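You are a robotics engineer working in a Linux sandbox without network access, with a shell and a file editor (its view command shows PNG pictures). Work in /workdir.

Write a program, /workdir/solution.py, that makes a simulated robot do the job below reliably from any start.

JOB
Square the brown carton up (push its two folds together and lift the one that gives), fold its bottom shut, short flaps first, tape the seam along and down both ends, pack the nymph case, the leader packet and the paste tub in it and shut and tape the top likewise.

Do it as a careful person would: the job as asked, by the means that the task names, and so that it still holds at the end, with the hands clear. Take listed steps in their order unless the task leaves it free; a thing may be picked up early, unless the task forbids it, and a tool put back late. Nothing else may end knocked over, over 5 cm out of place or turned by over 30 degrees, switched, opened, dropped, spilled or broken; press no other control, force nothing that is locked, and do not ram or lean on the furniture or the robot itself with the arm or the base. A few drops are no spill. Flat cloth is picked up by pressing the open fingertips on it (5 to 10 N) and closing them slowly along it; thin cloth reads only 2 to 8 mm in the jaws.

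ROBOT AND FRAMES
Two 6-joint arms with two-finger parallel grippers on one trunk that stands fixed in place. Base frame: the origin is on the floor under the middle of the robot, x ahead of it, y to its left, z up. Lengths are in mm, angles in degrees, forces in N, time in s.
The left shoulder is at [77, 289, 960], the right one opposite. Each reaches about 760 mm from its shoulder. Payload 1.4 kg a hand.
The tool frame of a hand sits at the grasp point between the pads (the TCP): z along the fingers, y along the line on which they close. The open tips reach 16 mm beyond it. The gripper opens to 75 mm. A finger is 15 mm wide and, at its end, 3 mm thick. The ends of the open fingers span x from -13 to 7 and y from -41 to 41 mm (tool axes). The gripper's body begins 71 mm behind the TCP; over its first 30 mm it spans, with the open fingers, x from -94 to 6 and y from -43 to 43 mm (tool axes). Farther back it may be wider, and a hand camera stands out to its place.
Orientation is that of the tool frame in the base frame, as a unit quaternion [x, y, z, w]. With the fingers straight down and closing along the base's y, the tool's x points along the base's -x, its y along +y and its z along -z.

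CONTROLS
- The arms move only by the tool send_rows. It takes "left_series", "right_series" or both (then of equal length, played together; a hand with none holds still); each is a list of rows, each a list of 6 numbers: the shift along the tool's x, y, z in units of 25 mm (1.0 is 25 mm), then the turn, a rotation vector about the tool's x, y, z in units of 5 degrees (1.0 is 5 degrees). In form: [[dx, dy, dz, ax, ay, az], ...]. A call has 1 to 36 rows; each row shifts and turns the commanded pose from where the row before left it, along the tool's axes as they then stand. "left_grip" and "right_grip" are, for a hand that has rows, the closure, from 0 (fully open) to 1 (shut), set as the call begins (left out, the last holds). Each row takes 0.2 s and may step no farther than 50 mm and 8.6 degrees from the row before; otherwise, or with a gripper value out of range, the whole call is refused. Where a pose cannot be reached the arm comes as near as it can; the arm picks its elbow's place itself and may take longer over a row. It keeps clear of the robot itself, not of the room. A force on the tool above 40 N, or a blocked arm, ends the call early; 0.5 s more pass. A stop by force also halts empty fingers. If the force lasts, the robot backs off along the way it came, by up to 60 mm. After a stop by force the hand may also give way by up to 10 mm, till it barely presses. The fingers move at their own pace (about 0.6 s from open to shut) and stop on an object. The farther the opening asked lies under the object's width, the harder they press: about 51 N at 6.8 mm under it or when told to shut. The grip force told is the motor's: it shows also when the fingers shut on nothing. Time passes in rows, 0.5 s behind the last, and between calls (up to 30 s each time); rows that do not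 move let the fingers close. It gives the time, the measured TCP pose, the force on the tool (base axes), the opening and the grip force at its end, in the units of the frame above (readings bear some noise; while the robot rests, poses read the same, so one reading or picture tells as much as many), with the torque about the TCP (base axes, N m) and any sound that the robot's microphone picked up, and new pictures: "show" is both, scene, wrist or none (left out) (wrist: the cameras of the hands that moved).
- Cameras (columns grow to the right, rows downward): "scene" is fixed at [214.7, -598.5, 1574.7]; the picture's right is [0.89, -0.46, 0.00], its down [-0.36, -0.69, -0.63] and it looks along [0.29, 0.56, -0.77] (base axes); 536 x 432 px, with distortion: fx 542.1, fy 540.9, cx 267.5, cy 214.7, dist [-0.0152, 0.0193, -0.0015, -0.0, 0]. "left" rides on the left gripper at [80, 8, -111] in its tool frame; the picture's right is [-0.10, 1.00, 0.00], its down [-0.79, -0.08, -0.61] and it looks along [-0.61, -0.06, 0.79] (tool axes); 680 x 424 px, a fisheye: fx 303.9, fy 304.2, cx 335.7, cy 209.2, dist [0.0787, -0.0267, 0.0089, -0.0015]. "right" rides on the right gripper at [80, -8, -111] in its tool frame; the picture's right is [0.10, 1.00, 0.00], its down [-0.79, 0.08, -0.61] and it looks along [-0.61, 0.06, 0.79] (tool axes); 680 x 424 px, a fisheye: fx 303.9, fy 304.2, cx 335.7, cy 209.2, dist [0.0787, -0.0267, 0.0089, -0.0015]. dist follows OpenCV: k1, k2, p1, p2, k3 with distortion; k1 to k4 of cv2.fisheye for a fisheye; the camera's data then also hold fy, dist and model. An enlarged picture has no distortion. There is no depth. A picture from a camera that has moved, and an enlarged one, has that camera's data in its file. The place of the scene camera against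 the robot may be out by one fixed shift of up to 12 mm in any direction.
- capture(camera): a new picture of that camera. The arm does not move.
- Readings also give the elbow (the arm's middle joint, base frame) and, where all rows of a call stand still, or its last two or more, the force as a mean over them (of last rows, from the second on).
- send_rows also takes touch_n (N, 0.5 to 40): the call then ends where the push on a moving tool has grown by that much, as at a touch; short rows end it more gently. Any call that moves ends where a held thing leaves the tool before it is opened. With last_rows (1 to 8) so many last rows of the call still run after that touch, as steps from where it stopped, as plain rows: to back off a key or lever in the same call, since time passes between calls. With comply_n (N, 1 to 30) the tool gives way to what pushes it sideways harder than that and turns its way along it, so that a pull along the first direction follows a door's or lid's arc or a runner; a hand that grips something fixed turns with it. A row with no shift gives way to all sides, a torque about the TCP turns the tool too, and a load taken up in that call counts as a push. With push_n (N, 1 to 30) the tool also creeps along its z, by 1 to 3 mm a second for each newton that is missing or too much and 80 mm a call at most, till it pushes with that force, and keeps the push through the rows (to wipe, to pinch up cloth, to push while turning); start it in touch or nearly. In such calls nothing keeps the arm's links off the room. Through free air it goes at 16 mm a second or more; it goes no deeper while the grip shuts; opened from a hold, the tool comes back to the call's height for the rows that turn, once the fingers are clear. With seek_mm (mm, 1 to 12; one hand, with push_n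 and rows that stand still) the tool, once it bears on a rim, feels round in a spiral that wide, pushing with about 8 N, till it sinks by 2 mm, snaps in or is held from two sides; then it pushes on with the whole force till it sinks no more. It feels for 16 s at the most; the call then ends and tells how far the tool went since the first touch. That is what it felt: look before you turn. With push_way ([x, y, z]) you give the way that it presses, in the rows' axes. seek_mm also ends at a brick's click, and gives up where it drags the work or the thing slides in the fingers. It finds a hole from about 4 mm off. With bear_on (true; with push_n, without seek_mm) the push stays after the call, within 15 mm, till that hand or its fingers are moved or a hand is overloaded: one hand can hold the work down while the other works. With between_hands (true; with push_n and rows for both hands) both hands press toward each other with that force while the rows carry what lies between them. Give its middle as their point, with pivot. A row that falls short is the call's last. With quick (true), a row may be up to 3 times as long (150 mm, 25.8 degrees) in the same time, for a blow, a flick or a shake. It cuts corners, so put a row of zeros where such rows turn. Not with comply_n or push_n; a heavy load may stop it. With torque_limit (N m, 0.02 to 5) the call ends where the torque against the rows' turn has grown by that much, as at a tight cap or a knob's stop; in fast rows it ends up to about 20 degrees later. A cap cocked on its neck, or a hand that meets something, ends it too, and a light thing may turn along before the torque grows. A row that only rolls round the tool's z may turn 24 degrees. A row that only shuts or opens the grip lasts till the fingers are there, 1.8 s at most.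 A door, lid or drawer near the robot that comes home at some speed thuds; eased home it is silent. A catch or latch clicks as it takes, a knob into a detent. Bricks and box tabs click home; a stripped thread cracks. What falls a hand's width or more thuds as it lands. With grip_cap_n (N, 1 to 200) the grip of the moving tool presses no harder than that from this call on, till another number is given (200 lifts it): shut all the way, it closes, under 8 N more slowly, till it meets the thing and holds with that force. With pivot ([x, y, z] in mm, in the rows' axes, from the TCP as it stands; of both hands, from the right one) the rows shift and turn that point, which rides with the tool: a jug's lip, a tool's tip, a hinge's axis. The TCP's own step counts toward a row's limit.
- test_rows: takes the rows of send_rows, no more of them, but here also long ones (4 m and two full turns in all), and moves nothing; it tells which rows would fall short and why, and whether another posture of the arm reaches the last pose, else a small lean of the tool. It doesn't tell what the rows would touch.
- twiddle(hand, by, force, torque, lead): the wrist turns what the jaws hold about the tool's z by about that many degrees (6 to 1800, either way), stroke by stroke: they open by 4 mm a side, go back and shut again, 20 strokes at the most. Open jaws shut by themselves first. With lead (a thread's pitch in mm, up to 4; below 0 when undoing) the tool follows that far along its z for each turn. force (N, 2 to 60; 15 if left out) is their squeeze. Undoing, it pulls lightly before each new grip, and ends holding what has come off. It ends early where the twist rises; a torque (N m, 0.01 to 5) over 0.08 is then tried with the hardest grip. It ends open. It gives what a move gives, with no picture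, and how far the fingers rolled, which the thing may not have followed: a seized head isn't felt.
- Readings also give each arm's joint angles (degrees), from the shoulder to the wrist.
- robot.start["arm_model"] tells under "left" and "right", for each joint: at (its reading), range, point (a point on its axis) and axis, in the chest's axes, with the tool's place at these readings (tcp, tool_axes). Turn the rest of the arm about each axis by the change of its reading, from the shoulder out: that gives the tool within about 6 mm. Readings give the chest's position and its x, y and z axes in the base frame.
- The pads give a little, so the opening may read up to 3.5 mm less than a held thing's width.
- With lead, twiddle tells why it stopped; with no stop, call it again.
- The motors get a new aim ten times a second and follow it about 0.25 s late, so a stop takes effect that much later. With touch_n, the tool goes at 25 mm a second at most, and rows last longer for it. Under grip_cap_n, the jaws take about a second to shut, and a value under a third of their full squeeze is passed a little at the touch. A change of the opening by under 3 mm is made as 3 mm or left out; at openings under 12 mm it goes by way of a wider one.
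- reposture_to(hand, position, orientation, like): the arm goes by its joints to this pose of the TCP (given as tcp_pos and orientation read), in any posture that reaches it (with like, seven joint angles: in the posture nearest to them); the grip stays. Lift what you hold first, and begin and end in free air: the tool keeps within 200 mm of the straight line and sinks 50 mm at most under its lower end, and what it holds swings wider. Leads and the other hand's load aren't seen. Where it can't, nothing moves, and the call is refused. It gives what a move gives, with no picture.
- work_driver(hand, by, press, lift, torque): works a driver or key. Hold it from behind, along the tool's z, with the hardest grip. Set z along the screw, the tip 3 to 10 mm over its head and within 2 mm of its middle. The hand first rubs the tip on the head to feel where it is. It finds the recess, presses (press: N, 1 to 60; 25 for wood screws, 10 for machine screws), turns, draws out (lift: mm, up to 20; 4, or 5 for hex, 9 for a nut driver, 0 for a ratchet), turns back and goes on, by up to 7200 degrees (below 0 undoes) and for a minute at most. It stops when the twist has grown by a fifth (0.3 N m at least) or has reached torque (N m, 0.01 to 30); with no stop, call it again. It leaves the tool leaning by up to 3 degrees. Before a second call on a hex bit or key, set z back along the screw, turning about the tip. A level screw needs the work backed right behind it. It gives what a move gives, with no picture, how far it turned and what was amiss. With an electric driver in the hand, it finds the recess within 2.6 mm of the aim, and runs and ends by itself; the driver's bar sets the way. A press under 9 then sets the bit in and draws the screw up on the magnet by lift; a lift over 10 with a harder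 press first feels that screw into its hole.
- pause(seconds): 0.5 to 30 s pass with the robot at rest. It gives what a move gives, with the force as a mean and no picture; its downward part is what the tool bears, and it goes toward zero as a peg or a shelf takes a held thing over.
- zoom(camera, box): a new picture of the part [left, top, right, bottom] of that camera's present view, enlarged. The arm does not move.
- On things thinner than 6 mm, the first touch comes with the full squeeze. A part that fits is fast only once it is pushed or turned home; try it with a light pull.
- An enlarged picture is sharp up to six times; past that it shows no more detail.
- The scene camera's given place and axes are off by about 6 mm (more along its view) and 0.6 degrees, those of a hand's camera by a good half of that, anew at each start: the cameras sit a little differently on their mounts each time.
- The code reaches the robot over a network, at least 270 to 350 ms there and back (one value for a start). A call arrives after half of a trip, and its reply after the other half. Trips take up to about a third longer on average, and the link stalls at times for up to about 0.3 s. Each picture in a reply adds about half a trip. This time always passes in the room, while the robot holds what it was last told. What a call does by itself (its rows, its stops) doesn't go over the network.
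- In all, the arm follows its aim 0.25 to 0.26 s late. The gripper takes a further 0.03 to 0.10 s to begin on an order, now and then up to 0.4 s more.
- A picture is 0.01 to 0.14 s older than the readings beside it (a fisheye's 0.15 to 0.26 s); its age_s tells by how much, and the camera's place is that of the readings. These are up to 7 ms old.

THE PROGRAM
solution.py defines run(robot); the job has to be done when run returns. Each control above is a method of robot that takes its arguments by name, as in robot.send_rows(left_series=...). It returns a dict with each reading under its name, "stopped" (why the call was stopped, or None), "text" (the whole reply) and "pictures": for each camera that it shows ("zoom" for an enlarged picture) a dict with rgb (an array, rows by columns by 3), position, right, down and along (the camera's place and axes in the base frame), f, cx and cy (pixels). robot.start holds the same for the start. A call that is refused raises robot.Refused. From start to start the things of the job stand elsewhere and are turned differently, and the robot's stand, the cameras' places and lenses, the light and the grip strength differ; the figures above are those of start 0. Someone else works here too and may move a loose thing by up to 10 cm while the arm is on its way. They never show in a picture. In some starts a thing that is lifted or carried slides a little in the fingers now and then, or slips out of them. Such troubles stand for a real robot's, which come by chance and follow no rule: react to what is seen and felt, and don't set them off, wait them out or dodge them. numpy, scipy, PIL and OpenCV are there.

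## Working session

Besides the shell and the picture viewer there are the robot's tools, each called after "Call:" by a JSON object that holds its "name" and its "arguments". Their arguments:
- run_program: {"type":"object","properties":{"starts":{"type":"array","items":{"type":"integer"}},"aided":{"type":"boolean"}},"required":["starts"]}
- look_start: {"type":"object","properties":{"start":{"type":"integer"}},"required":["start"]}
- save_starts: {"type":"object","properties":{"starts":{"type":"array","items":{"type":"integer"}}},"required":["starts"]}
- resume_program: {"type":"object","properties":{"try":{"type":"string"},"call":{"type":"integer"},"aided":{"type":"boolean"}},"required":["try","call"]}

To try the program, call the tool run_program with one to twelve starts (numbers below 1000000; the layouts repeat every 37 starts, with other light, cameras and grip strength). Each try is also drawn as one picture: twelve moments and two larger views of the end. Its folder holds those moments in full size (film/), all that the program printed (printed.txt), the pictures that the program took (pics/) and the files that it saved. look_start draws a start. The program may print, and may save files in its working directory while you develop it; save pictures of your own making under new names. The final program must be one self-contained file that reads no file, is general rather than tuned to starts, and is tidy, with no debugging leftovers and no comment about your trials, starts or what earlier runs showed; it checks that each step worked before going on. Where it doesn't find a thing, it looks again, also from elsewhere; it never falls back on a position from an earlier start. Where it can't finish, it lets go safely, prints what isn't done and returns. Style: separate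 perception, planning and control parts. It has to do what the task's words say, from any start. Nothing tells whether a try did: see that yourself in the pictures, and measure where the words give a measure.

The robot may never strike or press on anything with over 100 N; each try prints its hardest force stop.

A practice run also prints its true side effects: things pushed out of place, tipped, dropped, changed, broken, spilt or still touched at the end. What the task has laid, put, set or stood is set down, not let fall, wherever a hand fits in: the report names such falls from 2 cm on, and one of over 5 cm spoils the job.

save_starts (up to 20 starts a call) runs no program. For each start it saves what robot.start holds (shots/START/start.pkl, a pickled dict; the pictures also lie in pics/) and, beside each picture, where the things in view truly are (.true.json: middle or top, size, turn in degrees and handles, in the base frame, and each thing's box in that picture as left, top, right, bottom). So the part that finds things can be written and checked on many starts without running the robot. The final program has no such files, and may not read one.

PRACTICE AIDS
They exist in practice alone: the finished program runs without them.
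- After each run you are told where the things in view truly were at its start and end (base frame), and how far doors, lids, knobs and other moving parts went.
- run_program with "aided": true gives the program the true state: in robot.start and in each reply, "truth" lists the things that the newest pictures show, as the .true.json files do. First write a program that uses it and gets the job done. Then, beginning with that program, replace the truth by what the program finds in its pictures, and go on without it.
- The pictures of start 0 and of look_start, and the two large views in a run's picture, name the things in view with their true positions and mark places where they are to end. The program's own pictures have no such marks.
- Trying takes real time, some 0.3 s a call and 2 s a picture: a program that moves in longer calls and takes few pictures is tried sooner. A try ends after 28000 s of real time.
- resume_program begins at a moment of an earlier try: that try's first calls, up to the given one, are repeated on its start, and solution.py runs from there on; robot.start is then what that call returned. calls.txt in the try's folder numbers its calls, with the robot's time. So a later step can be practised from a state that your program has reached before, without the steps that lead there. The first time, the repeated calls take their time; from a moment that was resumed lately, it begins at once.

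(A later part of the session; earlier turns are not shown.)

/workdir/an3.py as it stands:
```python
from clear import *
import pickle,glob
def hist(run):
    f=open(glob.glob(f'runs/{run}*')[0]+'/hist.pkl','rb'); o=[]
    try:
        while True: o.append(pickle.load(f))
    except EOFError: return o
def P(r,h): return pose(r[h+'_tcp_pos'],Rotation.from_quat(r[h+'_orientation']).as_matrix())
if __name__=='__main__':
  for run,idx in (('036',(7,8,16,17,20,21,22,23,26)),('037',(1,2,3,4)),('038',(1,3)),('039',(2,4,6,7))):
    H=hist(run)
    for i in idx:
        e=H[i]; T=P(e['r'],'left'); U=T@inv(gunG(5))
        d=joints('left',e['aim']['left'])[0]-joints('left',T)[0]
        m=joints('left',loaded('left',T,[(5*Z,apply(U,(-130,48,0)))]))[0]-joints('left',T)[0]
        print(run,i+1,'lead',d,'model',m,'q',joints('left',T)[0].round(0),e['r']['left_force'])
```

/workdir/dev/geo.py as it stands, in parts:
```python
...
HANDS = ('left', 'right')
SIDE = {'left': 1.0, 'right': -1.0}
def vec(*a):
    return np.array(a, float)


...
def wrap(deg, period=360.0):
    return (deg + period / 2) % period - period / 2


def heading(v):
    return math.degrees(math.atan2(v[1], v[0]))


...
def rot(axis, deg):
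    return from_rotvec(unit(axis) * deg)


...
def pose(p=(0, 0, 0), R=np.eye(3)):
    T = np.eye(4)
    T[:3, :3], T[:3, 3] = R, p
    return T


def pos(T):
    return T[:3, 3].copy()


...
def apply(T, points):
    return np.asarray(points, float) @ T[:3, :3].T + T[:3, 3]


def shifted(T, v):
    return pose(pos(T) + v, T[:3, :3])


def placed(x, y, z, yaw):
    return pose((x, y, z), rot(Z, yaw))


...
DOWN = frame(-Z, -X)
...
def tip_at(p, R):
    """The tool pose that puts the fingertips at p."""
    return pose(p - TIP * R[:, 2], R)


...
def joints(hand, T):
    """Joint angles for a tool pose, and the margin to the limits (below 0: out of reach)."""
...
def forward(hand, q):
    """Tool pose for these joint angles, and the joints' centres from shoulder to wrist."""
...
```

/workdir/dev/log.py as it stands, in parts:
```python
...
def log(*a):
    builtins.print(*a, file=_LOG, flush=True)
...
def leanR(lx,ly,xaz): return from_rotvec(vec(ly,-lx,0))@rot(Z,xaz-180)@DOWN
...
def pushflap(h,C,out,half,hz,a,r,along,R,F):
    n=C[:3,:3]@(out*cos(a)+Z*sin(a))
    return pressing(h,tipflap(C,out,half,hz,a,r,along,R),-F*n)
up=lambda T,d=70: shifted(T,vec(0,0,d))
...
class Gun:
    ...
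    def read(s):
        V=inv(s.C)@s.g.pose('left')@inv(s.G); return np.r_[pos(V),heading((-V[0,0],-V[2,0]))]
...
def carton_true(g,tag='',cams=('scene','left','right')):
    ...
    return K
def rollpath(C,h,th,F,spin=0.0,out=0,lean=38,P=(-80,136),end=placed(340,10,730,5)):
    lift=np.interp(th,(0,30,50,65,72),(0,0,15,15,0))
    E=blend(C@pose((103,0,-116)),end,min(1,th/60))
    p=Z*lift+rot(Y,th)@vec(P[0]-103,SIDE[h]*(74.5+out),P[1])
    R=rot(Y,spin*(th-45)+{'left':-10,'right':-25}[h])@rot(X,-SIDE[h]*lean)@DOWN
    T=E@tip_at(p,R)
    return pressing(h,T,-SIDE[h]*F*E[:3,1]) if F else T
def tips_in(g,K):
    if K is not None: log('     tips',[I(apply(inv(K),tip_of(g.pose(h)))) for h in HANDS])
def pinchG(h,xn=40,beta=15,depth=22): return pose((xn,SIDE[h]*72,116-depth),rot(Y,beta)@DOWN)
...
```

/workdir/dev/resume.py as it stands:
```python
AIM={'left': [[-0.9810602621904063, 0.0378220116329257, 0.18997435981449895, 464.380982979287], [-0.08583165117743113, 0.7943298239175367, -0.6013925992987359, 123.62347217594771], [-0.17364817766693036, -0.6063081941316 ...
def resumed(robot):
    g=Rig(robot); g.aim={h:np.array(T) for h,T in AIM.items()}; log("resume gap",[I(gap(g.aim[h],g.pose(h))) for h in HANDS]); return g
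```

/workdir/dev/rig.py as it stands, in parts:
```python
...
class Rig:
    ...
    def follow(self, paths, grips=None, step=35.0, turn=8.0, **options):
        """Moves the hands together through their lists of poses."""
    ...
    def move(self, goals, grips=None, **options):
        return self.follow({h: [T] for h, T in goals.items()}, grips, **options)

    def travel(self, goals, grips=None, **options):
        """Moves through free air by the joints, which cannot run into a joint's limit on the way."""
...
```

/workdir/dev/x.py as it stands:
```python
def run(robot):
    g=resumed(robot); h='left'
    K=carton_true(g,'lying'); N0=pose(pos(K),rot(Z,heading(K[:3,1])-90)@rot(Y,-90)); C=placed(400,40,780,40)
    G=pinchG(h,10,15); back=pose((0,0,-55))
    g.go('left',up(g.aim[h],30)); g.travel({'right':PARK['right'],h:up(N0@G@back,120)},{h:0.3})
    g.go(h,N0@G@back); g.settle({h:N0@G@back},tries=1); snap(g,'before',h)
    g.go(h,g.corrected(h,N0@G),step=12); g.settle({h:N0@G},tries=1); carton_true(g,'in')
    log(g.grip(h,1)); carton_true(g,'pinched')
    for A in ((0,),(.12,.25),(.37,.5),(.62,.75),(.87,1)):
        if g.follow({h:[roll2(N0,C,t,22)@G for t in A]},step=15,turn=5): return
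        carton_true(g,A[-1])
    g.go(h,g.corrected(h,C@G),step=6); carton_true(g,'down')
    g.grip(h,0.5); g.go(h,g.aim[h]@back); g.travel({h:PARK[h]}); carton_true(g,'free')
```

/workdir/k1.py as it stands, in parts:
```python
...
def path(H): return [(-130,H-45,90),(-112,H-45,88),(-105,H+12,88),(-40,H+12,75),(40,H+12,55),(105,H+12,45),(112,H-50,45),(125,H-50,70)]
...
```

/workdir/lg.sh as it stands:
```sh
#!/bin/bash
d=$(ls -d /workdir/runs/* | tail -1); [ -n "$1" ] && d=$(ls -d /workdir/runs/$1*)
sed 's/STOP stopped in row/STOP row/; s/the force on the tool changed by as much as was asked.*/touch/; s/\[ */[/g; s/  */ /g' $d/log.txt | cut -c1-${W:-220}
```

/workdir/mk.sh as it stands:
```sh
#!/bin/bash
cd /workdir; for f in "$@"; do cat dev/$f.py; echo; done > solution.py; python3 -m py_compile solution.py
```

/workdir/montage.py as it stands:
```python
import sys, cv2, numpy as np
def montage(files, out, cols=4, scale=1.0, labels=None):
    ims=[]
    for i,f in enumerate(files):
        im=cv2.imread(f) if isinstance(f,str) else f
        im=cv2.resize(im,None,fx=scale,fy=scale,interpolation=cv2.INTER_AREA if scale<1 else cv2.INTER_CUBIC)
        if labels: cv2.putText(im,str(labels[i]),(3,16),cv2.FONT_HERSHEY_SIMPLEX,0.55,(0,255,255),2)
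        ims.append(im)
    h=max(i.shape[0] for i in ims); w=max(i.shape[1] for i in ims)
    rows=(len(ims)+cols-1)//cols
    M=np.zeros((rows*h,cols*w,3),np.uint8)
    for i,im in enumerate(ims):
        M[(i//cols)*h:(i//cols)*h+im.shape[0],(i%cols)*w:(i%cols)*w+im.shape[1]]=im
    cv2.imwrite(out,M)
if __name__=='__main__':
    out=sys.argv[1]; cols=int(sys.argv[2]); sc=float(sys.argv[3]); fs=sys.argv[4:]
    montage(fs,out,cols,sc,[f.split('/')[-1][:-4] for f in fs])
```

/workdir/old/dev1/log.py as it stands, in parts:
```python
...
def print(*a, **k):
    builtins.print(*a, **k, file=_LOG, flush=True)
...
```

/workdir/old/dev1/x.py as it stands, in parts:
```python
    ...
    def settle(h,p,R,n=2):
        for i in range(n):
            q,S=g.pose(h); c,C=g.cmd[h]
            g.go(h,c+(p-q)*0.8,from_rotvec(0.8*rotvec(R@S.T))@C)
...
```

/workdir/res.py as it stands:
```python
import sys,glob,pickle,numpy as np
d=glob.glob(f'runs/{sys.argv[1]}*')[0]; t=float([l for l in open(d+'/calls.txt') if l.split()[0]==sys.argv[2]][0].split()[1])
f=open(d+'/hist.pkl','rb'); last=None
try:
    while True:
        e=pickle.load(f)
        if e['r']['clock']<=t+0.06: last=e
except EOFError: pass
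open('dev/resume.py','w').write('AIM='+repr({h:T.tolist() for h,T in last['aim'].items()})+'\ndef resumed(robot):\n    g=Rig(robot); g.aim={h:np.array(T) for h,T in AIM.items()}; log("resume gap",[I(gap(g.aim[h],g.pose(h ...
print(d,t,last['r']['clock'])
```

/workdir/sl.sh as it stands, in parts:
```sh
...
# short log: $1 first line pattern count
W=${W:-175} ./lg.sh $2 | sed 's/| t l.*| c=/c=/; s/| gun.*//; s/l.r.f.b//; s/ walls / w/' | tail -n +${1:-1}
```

Call:
{"name": "resume_program", "arguments": {"try": "047_start20", "call": 343, "aided": true}}

```text
start 20: the program ran to its end; ended at 554 s after 12 calls; force stops 0; side effects: none; picture: runs/048_start20/film.png
truly, at the start (base frame, mm): brown carton middle [435.0, 180.0, 732.0], turned -90.0 degrees; nymph case middle [571.0, -183.0, 743.0], turned -118.0 degrees; brown carton inside top [395.0, 180.0, 803.0], turned -90.0 degrees; leader packet middle [448.0, -245.0, 744.0], turned -86.0 degrees; paste tub middle [355.0, -228.0, 746.0], turned 38.0 degrees; spool nut middle [460.0, -555.0, 775.0], turned -90.0 degrees; reel spool middle [460.0, -555.0, 759.0], turned -130.0 degrees; reel frame middle [466.0, -555.0, 754.0], turned -90.0 degrees; scrap tray middle [460.0, -355.0, 741.0], turned -87.0 degrees; brown carton front bottom flap middle [354.0, 180.0, 732.0], turned to 0.0 degrees (shut 90.0, open 0.0); brown carton left bottom flap middle [358.0, 210.0, 738.0], turned to 0.0 degrees (shut 90.0, open 0.0); brown carton back bottom flap middle [354.0, 40.0, 741.0], turned to 0.0 degrees (shut 90.0, open 0.0); brown carton right bottom flap middle [358.0, 10.0, 734.0], turned to -0.0 degrees (shut 90.0, open 0.0); brown carton left wall middle [435.0, 210.0, 738.0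], turned to 2.0 degrees (shut 90.0, open 0.0); brown carton back wall middle [435.0, 40.0, 741.0], turned to 178.0 degrees (shut 90.0, open 0.0); brown carton right wall middle [435.0, 10.0, 734.0], turned to 2.0 degrees (shut 90.0, open 0.0)
truly, at the end (base frame, mm): brown carton middle [450.0, 88.0, 834.0], turned 95.0 degrees; nymph case middle [571.0, -183.0, 743.0], turned -118.0 degrees; brown carton inside top [495.0, 20.0, 835.0], turned 95.0 degrees; leader packet middle [448.0, -245.0, 744.0], turned -86.0 degrees; paste tub middle [355.0, -228.0, 746.0], turned 38.0 degrees; brown carton right top flap middle [378.0, 12.0, 935.0], turned to -0.0 degrees (shut 90.0, open 0.0); brown carton front top flap middle [369.0, 77.0, 834.0], turned to 7.4 degrees (shut 90.0, open 0.0); brown carton right wall middle [455.0, 18.0, 935.0], turned to 91.0 degrees (shut 90.0, open 0.0); brown carton back top flap middle [380.0, -62.0, 834.0], turned to -0.6 degrees (shut 90.0, open 0.0); brown carton right bottom flap middle [495.0, 22.0, 900.0], turned to 92.7 degrees (shut 90.0, open 0.0); brown carton left top flap middle [378.0, 9.0, 733.0], turned to 1.3 degrees (shut 90.0, open 0.0); brown carton front bottom flap middle [498.0, 57.0, 834.0], turned to 90.3 degrees (shut 90.0, open 0.0); brown carton back wall middle [461.0, -55.0, 834.0], turned to 89.0 degrees (shut 90.0, open 0.0); brown carton back bottom flap middle [504.0, -15.0, 833.0], turned to 89.8 degrees (shut 90.0, open 0.0); brown carton left wall middle [456.0, 15.0, 732.0], turned to 91.0 degrees (shut 90.0, open 0.0); brown carton left bottom flap middle [496.0, 18.0, 767.0], turned to 91.4 degrees (shut 90.0, open 0.0)
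truly, parts that move: brown carton front bottom flap turns from 90 (shut) to 0 (open) degrees: 0 at the start, 0 to 90.4 on the way, 90.3 at the end; brown carton left bottom flap turns from 90 (shut) to 0 (open) degrees: 0 at the start, 0 to 92.2 on the way, 91.4 at the end; brown carton back bottom flap turns from 90 (shut) to 0 (open) degrees: 0 at the start, 0 to 90 on the way, 89.8 at the end; brown carton right bottom flap turns from 90 (shut) to 0 (open) degrees: -0 at the start, -0 to 93.7 on the way, 92.7 at the end; brown carton left wall turns from 90 (shut) to 0 (open) degrees: 2 at the start, 2 to 91 on the way, 91 at the end; brown carton back wall turns from 90 (shut) to 0 (open) degrees: 178 at the start, 89 to 178 on the way, 89 at the end; brown carton right wall turns from 90 (shut) to 0 (open) degrees: 2 at the start, 2 to 91 on the way, 91 at the end; brown carton right top flap turns from 90 (shut) to 0 (open) degrees: -0 at the start, -0 to -0 on the way, -0 at the end
```

```bash
cd /workdir; W=125 ./lg.sh | sed 's/ w 91.* t / t /' | grep -v ' T '; tail -1 runs/048*/calls.txt
```

```text
resume gap ['10,1', '2,0']
 K lying 456,16,834 ydir 94 ytilt -1 roll 90 t 1/-0/7/-1
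#1 t542 l 469,126,997 d5,3,-9 r-1,0,0 F1,-1,-1 w0 m28 
#2 t546 r 272,-249,1005 d2,1,5 r1,0,-1 F0,1,1 w0 m22 l 301,80,967 d-2,3,-11 r1,3,-1 F1,-2,1 w53 m21 
#3 t547 l 301,84,923 d-2,7,-10 r1,2,0 F0,0,2 w53 m21 left hand ouw 2: the arm would meet the robot's body; short by 12.0 mm a
#4 t548 l 302,81,925 d-1,4,-8 r0,1,0 F0,0,1 w53 m21 left hand ouw 1: the arm would meet the robot's body; short by 29.0 mm an
#5 t550 l 302,82,924 d-1,4,-8 r0,1,0 F1,0,2 w53 m21 left hand ouw 1: the arm would meet the robot's body; short by 11.0 mm an
#6 t551 l 302,82,924 d-1,4,-9 r0,1,0 F0,1,0 w53 m21 left hand ouw 1: the arm would meet the robot's body; short by 29.0 mm an
 K in 456,16,834 ydir 94 ytilt -1 roll 90 t 1/-0/7/-1
#7 t553 l 302,80,924 d-1,3,-9 r0,1,-1 F2,-1,1 w0 m21 
0.0
 K pinched 456,16,834 ydir 94 ytilt -1 roll 90 t 1/-0/7/-1
#8 t554 l 302,80,924 d-1,3,-9 r0,1,-1 F0,0,1 w0 m21 left hand ouw 1: the arm would meet the robot's body; short by 15.0 mm an
355 554.0 s send_rows
```

```bash
cd /workdir; sed -i 's/end=placed(340,10,730,5)/end=placed(375,10,730,5)/; s/P=(-80,136)/P=(-83,136)/' dev/log.py
python3 - <<'E'
s=open('/workdir/dev/log.py').read()
s=s.replace("spin*(th-45)+","spin*(min(max(th,30),70)-50)+")
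open('/workdir/dev/log.py','w').write(s)
x=open('/workdir/dev/x.py').read()
x=x.replace("    K=carton_true(g,'lying')","""    K=carton_true(g,'taped'); C=placed(*pos(K),heading(K[:3,0]))
    f=lambda th,F,out=0: {h:rollpath(C,h,th,F,0.8,out) for h in HANDS}
    g.travel({h:up(T,50) for h,T in f(0,0,18).items()},{'left':1,'right':1})
    g.move(f(0,0,18),step=15); g.settle(f(0,0,18),tries=1)
    g.move(f(0,0),step=5); g.move(f(0,12),step=5)
    for A in ((5,10,15,22,30,38,45),(52,60),(66,72),(78,84,90)):
        if g.follow({h:[f(a,12)[h] for a in A] for h in HANDS},step=10,turn=4): return
        tips_in(g,carton_true(g,A[-1]))
    g.move(f(90,0,18),step=6); g.move({h:up(T,50) for h,T in f(90,0,18).items()})
    K=carton_true(g,'lying')""").replace("pinchG(h,10,15); back=pose((0,0,-55))","pinchG(h,20,18); back=pose((0,0,-52))")
open('/workdir/dev/x.py','w').write(x)
E
python3 res.py 045 318; ./mk.sh geo log rig resume x
```

```text
runs/045_start20 509.1 509.1
```

Call:
{"name": "resume_program", "arguments": {"try": "045_start20", "call": 318, "aided": true}}

```text
start 20: the program ran to its end; ended at 570 s after 43 calls; force stops 0; side effects: none; picture: runs/049_start20/film.png
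truly, at the start (base frame, mm): brown carton middle [435.0, 180.0, 732.0], turned -90.0 degrees; nymph case middle [571.0, -183.0, 743.0], turned -118.0 degrees; brown carton inside top [395.0, 180.0, 803.0], turned -90.0 degrees; leader packet middle [448.0, -245.0, 744.0], turned -86.0 degrees; paste tub middle [355.0, -228.0, 746.0], turned 38.0 degrees; spool nut middle [460.0, -555.0, 775.0], turned -90.0 degrees; reel spool middle [460.0, -555.0, 759.0], turned -130.0 degrees; reel frame middle [466.0, -555.0, 754.0], turned -90.0 degrees; scrap tray middle [460.0, -355.0, 741.0], turned -87.0 degrees; brown carton front bottom flap middle [354.0, 180.0, 732.0], turned to 0.0 degrees (shut 90.0, open 0.0); brown carton left bottom flap middle [358.0, 210.0, 738.0], turned to 0.0 degrees (shut 90.0, open 0.0); brown carton back bottom flap middle [354.0, 40.0, 741.0], turned to 0.0 degrees (shut 90.0, open 0.0); brown carton right bottom flap middle [358.0, 10.0, 734.0], turned to -0.0 degrees (shut 90.0, open 0.0); brown carton left wall middle [435.0, 210.0, 738.0], turned to 2.0 degrees (shut 90.0, open 0.0); brown carton back wall middle [435.0, 40.0, 741.0], turned to 178.0 degrees (shut 90.0, open 0.0); brown carton right wall middle [435.0, 10.0, 734.0], turned to 2.0 degrees (shut 90.0, open 0.0)
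truly, at the end (base frame, mm): brown carton middle [349.0, 85.0, 777.0], turned 41.0 degrees; nymph case middle [571.0, -183.0, 743.0], turned -118.0 degrees; brown carton inside top [396.0, 31.0, 738.0], turned 41.0 degrees; leader packet middle [448.0, -245.0, 744.0], turned -86.0 degrees; paste tub middle [355.0, -228.0, 746.0], turned 38.0 degrees; brown carton left top flap middle [319.0, -36.0, 855.0], turned to 1.1 degrees (shut 90.0, open 0.0); brown carton front top flap middle [351.0, 83.0, 859.0], turned to 4.8 degrees (shut 90.0, open 0.0); brown carton left wall middle [318.0, -37.0, 778.0], turned to 91.0 degrees (shut 90.0, open 0.0); brown carton back top flap middle [441.0, -25.0, 859.0], turned to -0.7 degrees (shut 90.0, open 0.0); red tape gun middle [462.0, 413.0, 759.0], turned -63.0 degrees; brown carton right top flap middle [472.0, 97.0, 855.0], turned to -0.0 degrees (shut 90.0, open 0.0); scrap tray middle [460.0, -355.0, 741.0], turned -87.0 degrees; brown carton back wall middle [441.0, -25.0, 778.0], turned to 89.0 degrees (shut 90.0, open 0.0); brown carton left bottom flap middle [346.0, -14.0, 736.0], turned to 90.0 degrees (shut 90.0, open 0.0); brown carton right wall middle [472.0, 96.0, 778.0], turned to 91.0 degrees (shut 90.0, open 0.0); brown carton front bottom flap middle [373.0, 58.0, 732.0], turned to 90.3 degrees (shut 90.0, open 0.0)
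truly, parts that move: brown carton front bottom flap turns from 90 (shut) to 0 (open) degrees: 0 at the start, 0 to 90.4 on the way, 90.3 at the end; brown carton left bottom flap turns from 90 (shut) to 0 (open) degrees: 0 at the start, 0 to 92.2 on the way, 90 at the end; brown carton back bottom flap turns from 90 (shut) to 0 (open) degrees: 0 at the start, 0 to 90 on the way, 89.7 at the end; brown carton right bottom flap turns from 90 (shut) to 0 (open) degrees: -0 at the start, -0 to 93.7 on the way, 91.4 at the end; brown carton left wall turns from 90 (shut) to 0 (open) degrees: 2 at the start, 2 to 91 on the way, 91 at the end; brown carton back wall turns from 90 (shut) to 0 (open) degrees: 178 at the start, 89 to 178 on the way, 89 at the end; brown carton right wall turns from 90 (shut) to 0 (open) degrees: 2 at the start, 2 to 91 on the way, 91 at the end; brown carton right top flap turns from 90 (shut) to 0 (open) degrees: -0 at the start, -0 to -0 on the way, -0 at the end
```

```bash
cd /workdir; W=125 ./lg.sh | sed 's/ w 91.* t / t /' | grep -v ' T ' | tail -n +8; tail -1 runs/049*/calls.txt
```

```text
#6 t524 l 356,108,977 d2,25,-26 r7,2,4 F-4,10,-2 w0 m57 r 378,-52,990 d9,-14,-5 r-4,-3,-2 F0,-11,0 w0 m48 
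 K 45 393,21,882 ydir 100 ytilt -6 roll 60 t 1/-0/7/-1
 tips ['-86,75,31', '-90,-68,26']
#7 t527 l 401,97,980 d5,23,-23 r7,-1,2 F-2,8,-2 w0 m37 r 401,-66,997 d3,-16,-6 r-5,-2,-1 F-3,-8,0 w0 m46 
 K 60 405,1,884 ydir 93 ytilt -8 roll 73 t 1/-0/7/-1
 tips ['-90,74,31', '-90,-69,23']
#8 t529 l 445,100,954 d1,21,-23 r7,0,1 F-4,8,-2 w0 m25 r 452,-62,971 d5,-18,-7 r-6,-1,-2 F-4,-9,0 w0 m34 
 K 72 440,1,858 ydir 96 ytilt -9 roll 81 t 1/-0/7/-1
 tips ['-92,74,29', '-89,-68,22']
#9 t532 l 506,102,927 d-1,20,-17 r5,1,0 F-5,10,2 w0 m14 r 516,-57,943 d7,-20,-2 r-5,-2,-2 F-4,-12,4 w0 m19 
 K 90 480,5,844 ydir 97 ytilt -8 roll 95 t -/-0/7/-1
 tips ['-84,73,29', '-81,-66,25']
#10 t535 l 504,124,921 d1,0,-8 r-1,1,0 F3,0,1 w0 m11 r 518,-81,930 d1,0,2 r1,0,0 F3,1,0 w0 m20 
#11 t537 l 503,125,961 d0,1,-7 r-1,1,0 F3,-1,0 w0 m-3 r 520,-81,980 d2,-1,1 r0,0,0 F-1,-1,0 w0 m0 left hand oujoint 4 at its 
 K lying 483,14,834 ydir 99 ytilt -1 roll 90 t -/-0/7/-1
#12 t538 l 502,126,963 d-1,2,-8 r-1,1,0 F0,0,-1 w0 m-5 left hand ouoint 4 at its end (1 is at the shoulder); short by 25.0 mm
#13 t542 r 266,-249,1006 d-4,1,6 r0,1,0 F2,1,1 w0 m22 l 326,65,980 d-5,2,-10 r1,3,-1 F0,-1,1 w53 m23 
#14 t544 l 324,68,863 d-6,5,-7 r2,2,0 F1,1,0 w53 m23 
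#15 t545 l 331,60,868 d-5,2,-8 r0,1,0 F-1,0,1 w53 m22 
#16 t547 l 380,74,856 d-4,5,-6 r0,1,1 F0,2,2 w53 m29 
#17 t548 l 381,70,856 d-3,4,-4 r-1,0,1 F-1,2,0 w53 m30 
 K in 480,12,834 ydir 101 ytilt -1 roll 90 t 1/-0/7/-1
#18 t550 l 381,68,855 d-3,2,-4 r-1,0,1 F-1,1,1 w2 m30 
2.3
 K pinched 472,2,834 ydir 92 ytilt -1 roll 90 t 1/-0/7/-1
#19 t552 l 377,74,869 d-2,4,-6 r0,0,0 F0,0,-3 w2 m29 
 K 0 466,10,842 ydir 92 ytilt 0 roll 91 t 1/-0/7/-1
#20 t554 l 366,68,919 d0,1,-2 r0,-1,0 F-1,2,-1 w2 m43 
 K 0.25 444,8,860 ydir 100 ytilt -2 roll 113 t 1/-0/6/-1
#21 t556 l 365,74,938 d1,3,-4 r0,-1,0 F-2,2,-2 w2 m30 
 K 0.5 426,14,857 ydir 110 ytilt -4 roll 135 t 1/-0/6/-1
#22 t559 l 368,89,927 d0,4,-5 r0,-1,1 F-3,2,-1 w2 m19 
 K 0.75 412,23,836 ydir 120 ytilt -5 roll 157 t 1/-0/5/-1
#23 t562 l 367,113,890 d-2,5,-6 r1,0,1 F-1,1,0 w2 m17 
 K 1 394,34,798 ydir 130 ytilt -5 roll 179 t 1/-0/5/-1
#24 t564 l 369,108,875 d-2,5,-5 r1,0,1 F0,1,2 w2 m20 
 K down 394,29,784 ydir 129 ytilt -5 roll 180 t 1/-0/5/-1
#25 t565 l 369,106,875 d-2,3,-5 r0,1,1 F0,0,1 w37 m20 
#26 t566 l 385,115,919 d2,1,-10 r0,0,1 F0,-1,-1 w37 m8 
#27 t569 l 264,331,993 d-6,1,-7 r0,2,2 F1,0,0 w37 m16 
 K free 395,30,778 ydir 131 ytilt 0 roll 180 t 1/-0/5/-1
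361 569.6 s capture
```

```bash
cd /workdir
cat > /tmp/t.py <<'E'
import sys,glob; sys.path.insert(0,'/workdir')
exec(open('/workdir/an3.py').read().split('if __name__')[0])
np.set_printoptions(precision=2,suppress=True,linewidth=200)
rows={}
for d in sorted(glob.glob('runs/0*')):
    try: H=hist(d[5:8])
    except Exception as e: continue
    st=d.split('start')[1]
    for a,b in zip(H,H[1:]):
        if 'aim' not in b: continue
        for h in HANDS:
            try: qa,qb=joints(h,a['aim'][h])[0],joints(h,b['aim'][h])[0]
            except Exception: continue
            r=b['r']; F=np.array(r[h+'_force'])
            if np.abs(qa-qb).max()<3 or np.linalg.norm(F)>4 or r.get('stopped') or 'reach' in r['text'] or 18<r[h+'_gripper_width']<25: continue
            q=joints(h,P(r,h))[0]
            if np.abs(qb-q).max()>4: continue
            rows.setdefault((st,h),[]).append((q,qb-q,qb-qa))
def grav(h,q):
    def U(q):
        T,p=forward(h,q); return 0.6*(p[0][2]+p[1][2])/2+0.9*(p[1][2]+p[2][2])/2+0.4*p[3][2]+0.8*apply(T,(-35,0,-100))[2]
    return np.array([(U(q+0.01*np.eye(6)[i])-U(q))/math.radians(.01)*9.81e-3 for i in range(6)])
for k,v in rows.items():
    if len(v)<25: continue
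    q,l,dq=map(np.array,zip(*v)); G=np.array([grav(k[1],x) for x in q]); print(k,len(v))
    for j in range(6):
        m=np.abs(dq[:,j])>3
        A=np.c_[np.ones(m.sum()),np.sign(dq[m,j]),G[m,j]-G[m,j].mean()]
        c=np.linalg.lstsq(A,l[m,j],rcond=None)[0]; print('  J',j+1,m.sum(),c,'g',round(G[m,j].mean(),1),round(G[m,j].std(),1),'sd',round(l[m,j].std(),2),'res',round(np.median(np.abs(l[m,j]-A@c))*1.48,2))
E
python3 /tmp/t.py
```

```text
('20', 'left') 102
  J 1 46 [ 1.52e-01  7.21e-02 -3.09e+08] g 0.0 0.0 sd 0.38 res 0.29
  J 2 62 [-0.2   0.21 -0.04] g -5.3 1.8 sd 0.6 res 0.62
  J 3 83 [-0.22  0.26  0.37] g -4.1 0.4 sd 0.8 res 0.75
  J 4 82 [-0.13  1.1  -0.12] g -0.3 0.3 sd 1.34 res 0.76
  J 5 41 [0.23 0.7  1.48] g -0.1 0.2 sd 1.09 res 0.85
  J 6 50 [0.15 0.9  8.57] g 0.0 0.0 sd 1.11 res 0.55
('20', 'right') 121
  J 1 56 [ 1.61e-01 -3.10e-02  2.13e+09] g -0.0 0.0 sd 0.33 res 0.28
  J 2 78 [0.41 0.3  0.07] g -6.0 2.0 sd 0.63 res 0.36
  J 3 104 [-0.49  0.34 -0.28] g -4.3 0.6 sd 1.0 res 0.97
  J 4 94 [ 0.23  1.25 -0.64] g -0.6 0.4 sd 1.83 res 1.32
  J 5 51 [-0.03  0.38 -0.15] g -0.1 0.2 sd 0.81 res 0.43
  J 6 55 [ 0.33  0.77 -1.89] g 0.0 0.0 sd 0.92 res 0.32
```

```bash
cd /workdir; cat >> dev/log.py <<'E'
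def upright(K): return placed(K[0,3],K[1,3],778,wrap(heading(K[:3,0])-40,180)+40)
def short(C,h,a,F=0,r=43):
    t=np.clip((a-80)/50,0,1)
    R=leanR(-10+5*t,-25+3*t,90) if h=='left' else leanR(45-20*t,0,180)
    return pushflap(h,C,SIDE[h]*X,100,42,a,r,0,R,F)
E
cat > dev/x.py <<'E'
def run(robot):
    g=resumed(robot)
    C=upright(carton_true(g,'up'))
    g.travel({h:up(short(C,h,-25),62) for h in HANDS},{'left':1,'right':1})
    g.move({h:short(C,h,-25) for h in HANDS},step=15)
    def fold(A,tag):
        g.follow({h:[short(C,h,a,min(5.5,a/4) if a<80 else 4) for a in A] for h in HANDS},step=8); carton_true(g,tag,('left',))
    def back(A): g.follow({h:[short(C,h,a) for a in A] for h in HANDS},step=12); carton_true(g,'rest',('left',))
    fold((0,15,30,45,60,75,90,105,120,135),'max')
    for k in range(4):
        back((105,80,55))
        fold((75,90,105,120,135),'max')
    robot.pause(seconds=15); back((105,80,55))
    robot.pause(seconds=20); carton_true(g,'later')
E
python3 res.py 049 361; ./mk.sh geo log rig resume x
```

```text
runs/049_start20 569.6 569.4
```

Call:
{"name": "resume_program", "arguments": {"try": "049_start20", "call": 361, "aided": true}}

```text
start 20: the program ran to its end; ended at 644 s after 26 calls; force stops 10, the hardest at 58 N; side effects: swap carton left top is still touched; swap carton right top is still touched; picture: runs/050_start20/film.png
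truly, at the start (base frame, mm): brown carton middle [435.0, 180.0, 732.0], turned -90.0 degrees; nymph case middle [571.0, -183.0, 743.0], turned -118.0 degrees; brown carton inside top [395.0, 180.0, 803.0], turned -90.0 degrees; leader packet middle [448.0, -245.0, 744.0], turned -86.0 degrees; paste tub middle [355.0, -228.0, 746.0], turned 38.0 degrees; spool nut middle [460.0, -555.0, 775.0], turned -90.0 degrees; reel spool middle [460.0, -555.0, 759.0], turned -130.0 degrees; reel frame middle [466.0, -555.0, 754.0], turned -90.0 degrees; scrap tray middle [460.0, -355.0, 741.0], turned -87.0 degrees; brown carton front bottom flap middle [354.0, 180.0, 732.0], turned to 0.0 degrees (shut 90.0, open 0.0); brown carton left bottom flap middle [358.0, 210.0, 738.0], turned to 0.0 degrees (shut 90.0, open 0.0); brown carton back bottom flap middle [354.0, 40.0, 741.0], turned to 0.0 degrees (shut 90.0, open 0.0); brown carton right bottom flap middle [358.0, 10.0, 734.0], turned to -0.0 degrees (shut 90.0, open 0.0); brown carton left wall middle [435.0, 210.0, 738.0], turned to 2.0 degrees (shut 90.0, open 0.0); brown carton back wall middle [435.0, 40.0, 741.0], turned to 178.0 degrees (shut 90.0, open 0.0); brown carton right wall middle [435.0, 10.0, 734.0], turned to 2.0 degrees (shut 90.0, open 0.0)
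truly, at the end (base frame, mm): brown carton middle [375.0, 90.0, 777.0], turned 41.0 degrees; nymph case middle [571.0, -183.0, 743.0], turned -118.0 degrees; leader packet middle [448.0, -245.0, 744.0], turned -86.0 degrees; paste tub middle [355.0, -228.0, 746.0], turned 38.0 degrees; brown carton right top flap middle [497.0, 102.0, 855.0], turned to 2.5 degrees (shut 90.0, open 0.0); brown carton left top flap middle [346.0, -31.0, 855.0], turned to 2.8 degrees (shut 90.0, open 0.0); brown carton left wall middle [345.0, -32.0, 777.0], turned to 91.0 degrees (shut 90.0, open 0.0); brown carton right wall middle [498.0, 102.0, 777.0], turned to 91.0 degrees (shut 90.0, open 0.0); brown carton left bottom flap middle [372.0, -9.0, 736.0], turned to 89.9 degrees (shut 90.0, open 0.0); brown carton front top flap middle [377.0, 88.0, 859.0], turned to 5.0 degrees (shut 90.0, open 0.0); brown carton back top flap middle [468.0, -20.0, 859.0], turned to -0.6 degrees (shut 90.0, open 0.0); brown carton right bottom flap middle [471.0, 79.0, 736.0], turned to 91.3 degrees (shut 90.0, open 0.0); brown carton back wall middle [468.0, -20.0, 777.0], turned to 89.0 degrees (shut 90.0, open 0.0); brown carton back bottom flap middle [444.0, 7.0, 732.0], turned to 90.0 degrees (shut 90.0, open 0.0); carton leaflet middle [699.0, 110.0, 863.0], turned -90.0 degrees; red tape gun middle [462.0, 413.0, 759.0], turned -63.0 degrees
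truly, parts that move: brown carton front bottom flap turns from 90 (shut) to 0 (open) degrees: 0 at the start, 0 to 90.4 on the way, 90.1 at the end; brown carton left bottom flap turns from 90 (shut) to 0 (open) degrees: 0 at the start, 0 to 92.2 on the way, 89.9 at the end; brown carton back bottom flap turns from 90 (shut) to 0 (open) degrees: 0 at the start, 0 to 90.1 on the way, 90 at the end; brown carton right bottom flap turns from 90 (shut) to 0 (open) degrees: -0 at the start, -0 to 93.7 on the way, 91.3 at the end; brown carton left wall turns from 90 (shut) to 0 (open) degrees: 2 at the start, 2 to 91 on the way, 91 at the end; brown carton back wall turns from 90 (shut) to 0 (open) degrees: 178 at the start, 89 to 178 on the way, 89 at the end; brown carton right wall turns from 90 (shut) to 0 (open) degrees: 2 at the start, 2 to 91 on the way, 91 at the end; brown carton right top flap turns from 90 (shut) to 0 (open) degrees: -0 at the start, -0 to 2.5 on the way, 2.5 at the end
```

```bash
cd /workdir; W=135 ./lg.sh | sed 's/ w 91.* t / t /' | grep -v '^#' 
```

```text
resume gap ['9,2', '6,1']
 K up 395,30,778 ydir 131 ytilt 0 roll 180 t 1/-0/5/-1
 K max 400,22,778 ydir 136 ytilt 0 roll 180 t 3/2/5/-1
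 K rest 406,26,778 ydir 135 ytilt 0 roll 180 t 3/2/5/-1
 K max 406,26,777 ydir 135 ytilt 0 roll 180 t 3/2/5/-1
 K rest 413,30,777 ydir 134 ytilt 0 roll 180 t 3/2/5/-1
 K max 413,30,777 ydir 134 ytilt 0 roll 180 t 3/2/5/-1
 K rest 418,34,777 ydir 133 ytilt 0 roll 180 t 3/2/5/-1
 K max 416,32,777 ydir 133 ytilt 0 roll 180 t 3/2/5/-1
 K rest 420,35,777 ydir 132 ytilt 0 roll 180 t 3/2/5/-1
 K max 418,32,777 ydir 131 ytilt 0 roll 180 t 3/2/5/-1
 K rest 420,35,777 ydir 131 ytilt 0 roll 180 t 3/2/5/-1
 K later 422,35,777 ydir 131 ytilt 0 roll 180 t 3/2/5/-1
```

```bash
cd /workdir; W=200 ./lg.sh | head -7; python3 montage.py view/m.png 2 1.0 $(ls runs/050*/pics/*_left.png | head -1) runs/050*/film/03*
```

```text
resume gap ['9,2', '6,1']
 K up 395,30,778 ydir 131 ytilt 0 roll 180 w 91 b 90/-/90/90 t 1/-0/5/-1
#1 t574 l 485,122,926 d-4,4,-5 r0,1,1 F-1,0,0 w0 m29 r 289,-62,932 d-2,-3,3 r-1,1,0 F0,-1,2 w0 m38 
#2 t576 l 484,122,865 d-5,3,-4 r0,1,1 F0,0,0 w0 m42 r 288,-65,869 d-3,-6,2 r-1,1,0 F1,1,2 w0 m28 
#3 t580 l 471,108,866 d0,0,0 r0,0,0 F-2,2,-1 w0 m52 r 309,-54,850 d0,0,0 r0,0,0 F1,0,1 w0 m39 stopped in row 15 (right hand): the force on the tool passed its limit at 48 N (the readin 
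 K max 400,22,778 ydir 136 ytilt 0 roll 180 w 91 b 90/91/90/90 t 3/2/5/-1
#4 t582 l 482,112,865 d0,0,0 r0,0,0 F-2,2,0 w0 m55 r 309,-54,840 d0,0,0 r0,0,0 F1,0,0 w0 m43 stopped in row 4 (right hand): the force on the tool passed its limit at 42 N (the reading 
```

View /workdir/view/m.png

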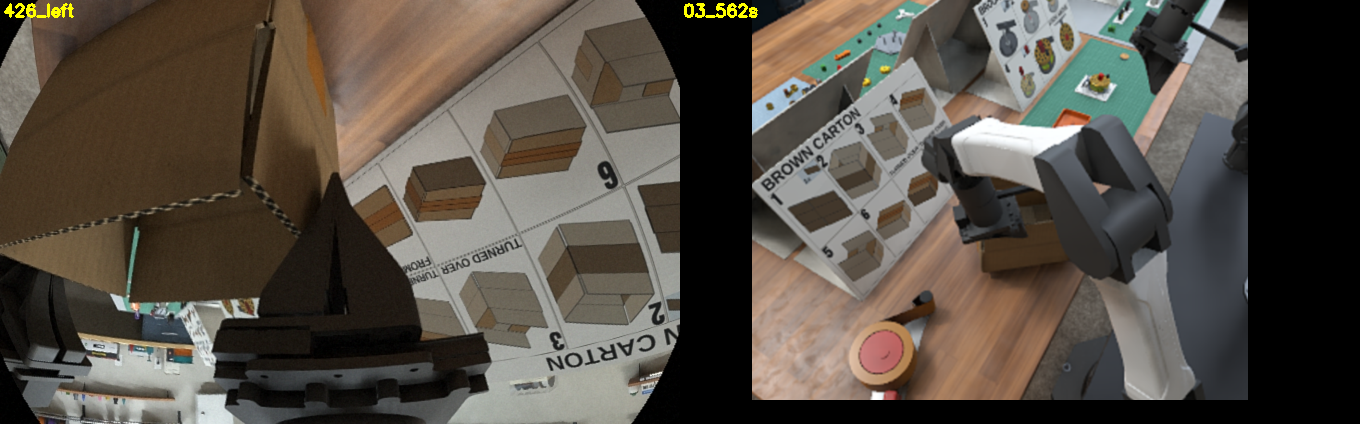

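```bash
cd /workdir; for r in 032 034; do W=250 ./lg.sh $r | sed 's/| t l.*| c=/c=/; s/| gun.*//; s/l.r.f.b//; s/ walls / w/; s/ r-\?[0-9]*,-\?[0-9]*,-\?[0-9]* / /g; s/ w0 m[0-9]*//g' | cut -c1-130 | tail -n $([ $r = 032 ] && echo 16 || echo 42) | grep -v '^#.*xxxx' | awk -v r=$r '{ if (r=="034" && $0 ~ /^#/) next; print}'; echo; done; grep -h "front top" runs/0[2-4]*/printed.txt | head -3; for r in 025 027 032 034 036 037 039 040 041; do echo $r $(grep -o 't l/r/f/b [^ ]*' runs/$r*/log.txt | awk '{print $3}' | uniq | tr '\n' ' '); done
```

```text
 T w90/90/90 | b  93/94/0/-1 c=362,101,846 y-143 t90
[404.5 43. 846. ]
#8 t287 l 333,130,999 d-4,3,-5 F1,1,1 r 468,-35,1003 d5,7,0 F-2,-1,-2-7 right hand ooint 4 at its end (1 is at the shoulder); shor
#9 t289 l 332,130,940 d-5,4,-4 F0,2,1 r 459,-44,941 d-7,2,-2 F4,1,1 
#10 t291 l 350,110,953 d-3,3,-5 F-2,1,0 r 446,-26,949 d-3,2,-5 F2,0,-2 
 T 0 w89/89/91 | b  93/94/0/0 c=361,102,846 y-143 t90
#11 t293 l 354,104,952 d-12,11,-16 F-6,5,0 r 437,-18,950 d3,-3,-9 F8,-3,0 
 T 10 w88/88/92 | b  93/94/11/9 c=360,105,847 y-144 t90
#12 t294 l 358,98,950 d-12,13,-16 F-5,7,1 r 434,-12,948 d7,-5,-8 F9,-5,3 
 T 20 w88/88/92 | b  93/94/18/16 c=360,105,846 y-143 t90
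#13 t296 l 362,93,946 d-10,11,-12 F-6,6,3 r 430,-7,944 d6,-4,-6 F8,-5,3 
 T 30 w89/89/91 | b  93/94/29/22 c=359,107,846 y-143 t90
#14 t298 l 365,88,935 d-6,9,-8 F-4,6,2 r 426,-3,935 d4,-3,-3 F8,-6,5 
 T 45 w88/88/92 | b  93/94/49/23 c=354,114,846 y-143 t90
#15 t299 l 365,88,920 d-5,10,-7 F-3,5,3 r 426,0,922 d5,-4,-4 F6,-6,4 
 T 60 w87/87/93 | b  93/94/69/16 c=349,120,844 y-144 t89

 T w90/90/90 | b  93/94/0/-1 c=362,101,846 y-143 t90
[404.5 43. 846. ]
 T 5 w90/90/90 | b  93/94/0/-0 c=362,101,847 y-143 t90
 T 12 w90/90/90 | b  93/94/0/3 c=361,102,846 y-143 t90
 T 20 w90/90/90 | b  93/94/0/10 c=361,102,846 y-143 t90
 T 30 w90/90/90 | b  93/94/0/18 c=361,102,846 y-143 t90
 T 45 w90/90/90 | b  92/94/0/52 c=369,92,846 y-143 t90
 T 60 w90/90/90 | b  92/94/0/65 c=368,93,846 y-143 t90
 T 75 w90/90/90 | b  92/94/-6/77 c=367,94,846 y-143 t90
 T 90 w90/90/90 | b  92/94/-10/88 c=363,100,846 y-143 t90
 T w91/91/89 | b  92/94/-1/51 c=364,100,846 y-144 t90
[407.5 43. 846. ]
 T 5 w91/91/89 | b  92/94/2/51 c=366,99,846 y-143 t90
 T 12 w90/90/90 | b  92/94/8/51 c=367,98,846 y-143 t90
 T 20 w90/90/90 | b  92/94/15/51 c=367,97,846 y-143 t90
 T 30 w90/90/90 | b  92/94/39/51 c=367,97,846 y-143 t90
 T 45 w91/91/89 | b  92/94/55/51 c=365,96,846 y-143 t90
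 T 60 w91/91/89 | b  92/94/70/69 c=364,97,846 y-143 t90
 T 75 w91/91/89 | b  92/94/82/82 c=364,97,846 y-143 t90
 T 90 w91/91/89 | b  92/94/80/80 c=363,99,846 y-143 t90

025 1/-0/1/-1 1/-0/-/-1 1/-0/0/-1 -/-0/-/-1
027 -/-0/1/- 1/-0/1/- 1/-0/-0/0 1/-0/0/0 1/-0/1/-0
032 -/-0/1/- 1/-0/-0/1 1/-0/-1/1 1/-0/-0/1 1/-0/1/-0 1/-0/3/-1 1/-0/9/-2 1/-0/15/-2
034 1/-0/-0/1 1/-0/0/-0 1/-0/1/-0 1/-0/1/-1 1/-0/1/2 1/-0/2/1 1/-0/3/0 1/-0/8/-2 1/-0/2/-1 1/-0/0/1 1/-0/-0/1 1/-0/-1/2 1/-0/-0/2 1/-0/0/1 1/-0/1/0 1/-0/3/-2
036 1/-0/0/8 1/-0/-3/11 1/-/-3/11 -/-/-/12 1/-/-3/12
037 1/-0/-3/- 1/-0/17/- 1/-0/18/- 1/-/18/-2
039 1/-0/18/- 1/-/18/-2 1/-0/18/-
040 -/-0/11/- 1/-0/-/- 1/-/-/- 1/-0/15/- -/-0/15/-
041 1/-0/15/- 1/-0/14/- -/-0/14/- 1/-0/14/- 1/-0/13/-
```

```bash
cd /workdir
cat >> dev/log.py <<'E'
def splay(C,h,y,z): return C@tip_at(vec(-40,SIDE[h]*y,z),rot(Y,-10 if h=='left' else -20)@rot(X,-SIDE[h]*25)@DOWN)
def dosplay(g,C,y=84):
    f=lambda y,z:{h:splay(C,h,y,z) for h in HANDS}
    g.travel(f(52,150),{'left':1,'right':1}); g.settle(f(52,135),tries=1)
    off={h:pos(g.aim[h])-pos(g.pose(h)) for h in HANDS}
    f=lambda y,z:{h:shifted(splay(C,h,y,z),off[h]) for h in HANDS}
    g.move(f(52,96),step=12); g.move(f(y,96),step=6); carton_true(g,'splayed'); g.move(f(58,100),step=10); g.move(f(58,160)); return upright(carton_true(g,'splay rest'))
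E
python3 - <<'E'
x=open('/workdir/dev/x.py').read()
x=x.replace("    g.travel({h:up(short","    C=dosplay(g,C)\n    g.travel({h:up(short")
x=x.replace("        g.follow({h:[short(C,h,a,min(5.5,a/4) if a<80 else 4) for a in A] for h in HANDS},step=8);","        assert not g.follow({h:[short(C,h,a,min(5.5,a/4) if a<80 else 4) for a in A] for h in HANDS},step=8);")
x=x.replace("fold((0,15,30,45,60,75,90,105,120,135),'max')","fold((0,15,30),'30'); fold((45,60,75,90,105,120,135),'max')")
open('/workdir/dev/x.py','w').write(x)
exec(open('/workdir/dev/geo.py').read()); import os; os.chdir('/tmp'); exec(open('/workdir/dev/log.py').read())
for x in (350,400,470):
  for z in (778,846):
    C=placed(x,40,z,40); print([int(joints(h,splay(C,h,y,zz))[1]) for h in HANDS for y,zz in ((52,150),(84,96))],[int(joints(h,up(short(C,h,-25),62))[1]) for h in HANDS])
E
./mk.sh geo log rig resume x
```

```text
[38, 34, 35, 44] [34, 34]
[34, 39, 20, 29] [19, 48]
[44, 41, 28, 36] [27, 39]
[36, 45, 12, 21] [8, 52]
[50, 52, 10, 19] [-11, 49]
[35, 48, -21, -6] [-42, 62]
```

Call:
{"name": "resume_program", "arguments": {"try": "049_start20", "call": 361, "aided": true}}

```text
start 20: the program ran to its end; ended at 662 s after 36 calls; force stops 0; side effects: none; picture: runs/051_start20/film.png
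truly, at the start (base frame, mm): brown carton middle [435.0, 180.0, 732.0], turned -90.0 degrees; nymph case middle [571.0, -183.0, 743.0], turned -118.0 degrees; brown carton inside top [395.0, 180.0, 803.0], turned -90.0 degrees; leader packet middle [448.0, -245.0, 744.0], turned -86.0 degrees; paste tub middle [355.0, -228.0, 746.0], turned 38.0 degrees; spool nut middle [460.0, -555.0, 775.0], turned -90.0 degrees; reel spool middle [460.0, -555.0, 759.0], turned -130.0 degrees; reel frame middle [466.0, -555.0, 754.0], turned -90.0 degrees; scrap tray middle [460.0, -355.0, 741.0], turned -87.0 degrees; brown carton front bottom flap middle [354.0, 180.0, 732.0], turned to 0.0 degrees (shut 90.0, open 0.0); brown carton left bottom flap middle [358.0, 210.0, 738.0], turned to 0.0 degrees (shut 90.0, open 0.0); brown carton back bottom flap middle [354.0, 40.0, 741.0], turned to 0.0 degrees (shut 90.0, open 0.0); brown carton right bottom flap middle [358.0, 10.0, 734.0], turned to -0.0 degrees (shut 90.0, open 0.0); brown carton left wall middle [435.0, 210.0, 738.0], turned to 2.0 degrees (shut 90.0, open 0.0); brown carton back wall middle [435.0, 40.0, 741.0], turned to 178.0 degrees (shut 90.0, open 0.0); brown carton right wall middle [435.0, 10.0, 734.0], turned to 2.0 degrees (shut 90.0, open 0.0)
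truly, at the end (base frame, mm): brown carton middle [351.0, 78.0, 777.0], turned 42.0 degrees; nymph case middle [571.0, -183.0, 743.0], turned -118.0 degrees; leader packet middle [448.0, -245.0, 744.0], turned -86.0 degrees; brown carton right top flap middle [447.0, 69.0, 825.0], turned to 79.8 degrees (shut 90.0, open 0.0); brown carton left top flap middle [349.0, -21.0, 824.0], turned to 82.6 degrees (shut 90.0, open 0.0); brown carton left wall middle [322.0, -45.0, 777.0], turned to 90.9 degrees (shut 90.0, open 0.0); brown carton right wall middle [474.0, 92.0, 777.0], turned to 90.9 degrees (shut 90.0, open 0.0); brown carton front top flap middle [350.0, 79.0, 859.0], turned to -1.4 degrees (shut 90.0, open 0.0); brown carton back top flap middle [446.0, -31.0, 859.0], turned to -1.4 degrees (shut 90.0, open 0.0); brown carton left bottom flap middle [349.0, -21.0, 736.0], turned to 89.9 degrees (shut 90.0, open 0.0); brown carton back wall middle [445.0, -30.0, 777.0], turned to 89.1 degrees (shut 90.0, open 0.0); brown carton back bottom flap middle [421.0, -4.0, 732.0], turned to 90.0 degrees (shut 90.0, open 0.0); carton leaflet middle [699.0, 110.0, 863.0], turned -90.0 degrees; red tape gun middle [462.0, 413.0, 759.0], turned -63.0 degrees; scrap tray middle [460.0, -355.0, 741.0], turned -87.0 degrees
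truly, parts that move: brown carton front bottom flap turns from 90 (shut) to 0 (open) degrees: 0 at the start, 0 to 90.3 on the way, 90.3 at the end; brown carton left bottom flap turns from 90 (shut) to 0 (open) degrees: 0 at the start, 0 to 90 on the way, 89.9 at the end; brown carton back bottom flap turns from 90 (shut) to 0 (open) degrees: 0 at the start, 0 to 90 on the way, 90 at the end; brown carton right bottom flap turns from 90 (shut) to 0 (open) degrees: -0 at the start, -0 to 91.4 on the way, 91.1 at the end; brown carton left wall turns from 90 (shut) to 0 (open) degrees: 2 at the start, 2 to 91 on the way, 90.9 at the end; brown carton back wall turns from 90 (shut) to 0 (open) degrees: 178 at the start, 89 to 178 on the way, 89.1 at the end; brown carton right wall turns from 90 (shut) to 0 (open) degrees: 2 at the start, 2 to 91 on the way, 90.9 at the end; brown carton left top flap turns from 90 (shut) to 0 (open) degrees: 1.1 at the start, 1.1 to 137.3 on the way, 82.6 at the end
```

```bash
cd /workdir; W=135 ./lg.sh | sed 's/ w 91.* t / t /' | grep -v '^#' 
```

```text
resume gap ['9,2', '6,1']
 K up 395,30,778 ydir 131 ytilt 0 roll 180 t 1/-0/5/-1
 K splayed 399,27,778 ydir 131 ytilt 1 roll -180 t 1/-0/-10/-10
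 K splay rest 398,27,778 ydir 131 ytilt 0 roll 180 t 1/-0/-2/-2
 K 30 396,24,778 ydir 133 ytilt 0 roll -180 t 23/17/-2/-2
 K max 396,24,778 ydir 133 ytilt 0 roll 180 t 133/132/-2/-2
 K rest 396,24,778 ydir 133 ytilt 0 roll 180 t 71/70/-2/-2
 K max 395,24,778 ydir 133 ytilt 0 roll -180 t 135/133/-2/-1
 K rest 395,24,778 ydir 133 ytilt 0 roll 180 t 76/75/-2/-1
 K max 396,24,778 ydir 133 ytilt 0 roll -180 t 136/133/-2/-1
 K rest 396,24,778 ydir 132 ytilt 0 roll 180 t 78/77/-2/-1
 K max 397,24,778 ydir 132 ytilt 0 roll -180 t 137/132/-2/-1
 K rest 398,24,778 ydir 132 ytilt 0 roll 180 t 80/78/-2/-1
 K max 398,24,778 ydir 132 ytilt 0 roll 180 t 137/132/-2/-1
 K rest 398,24,777 ydir 132 ytilt 0 roll 180 t 83/80/-1/-1
 K later 398,24,777 ydir 132 ytilt 0 roll 180 t 83/80/-1/-1
```

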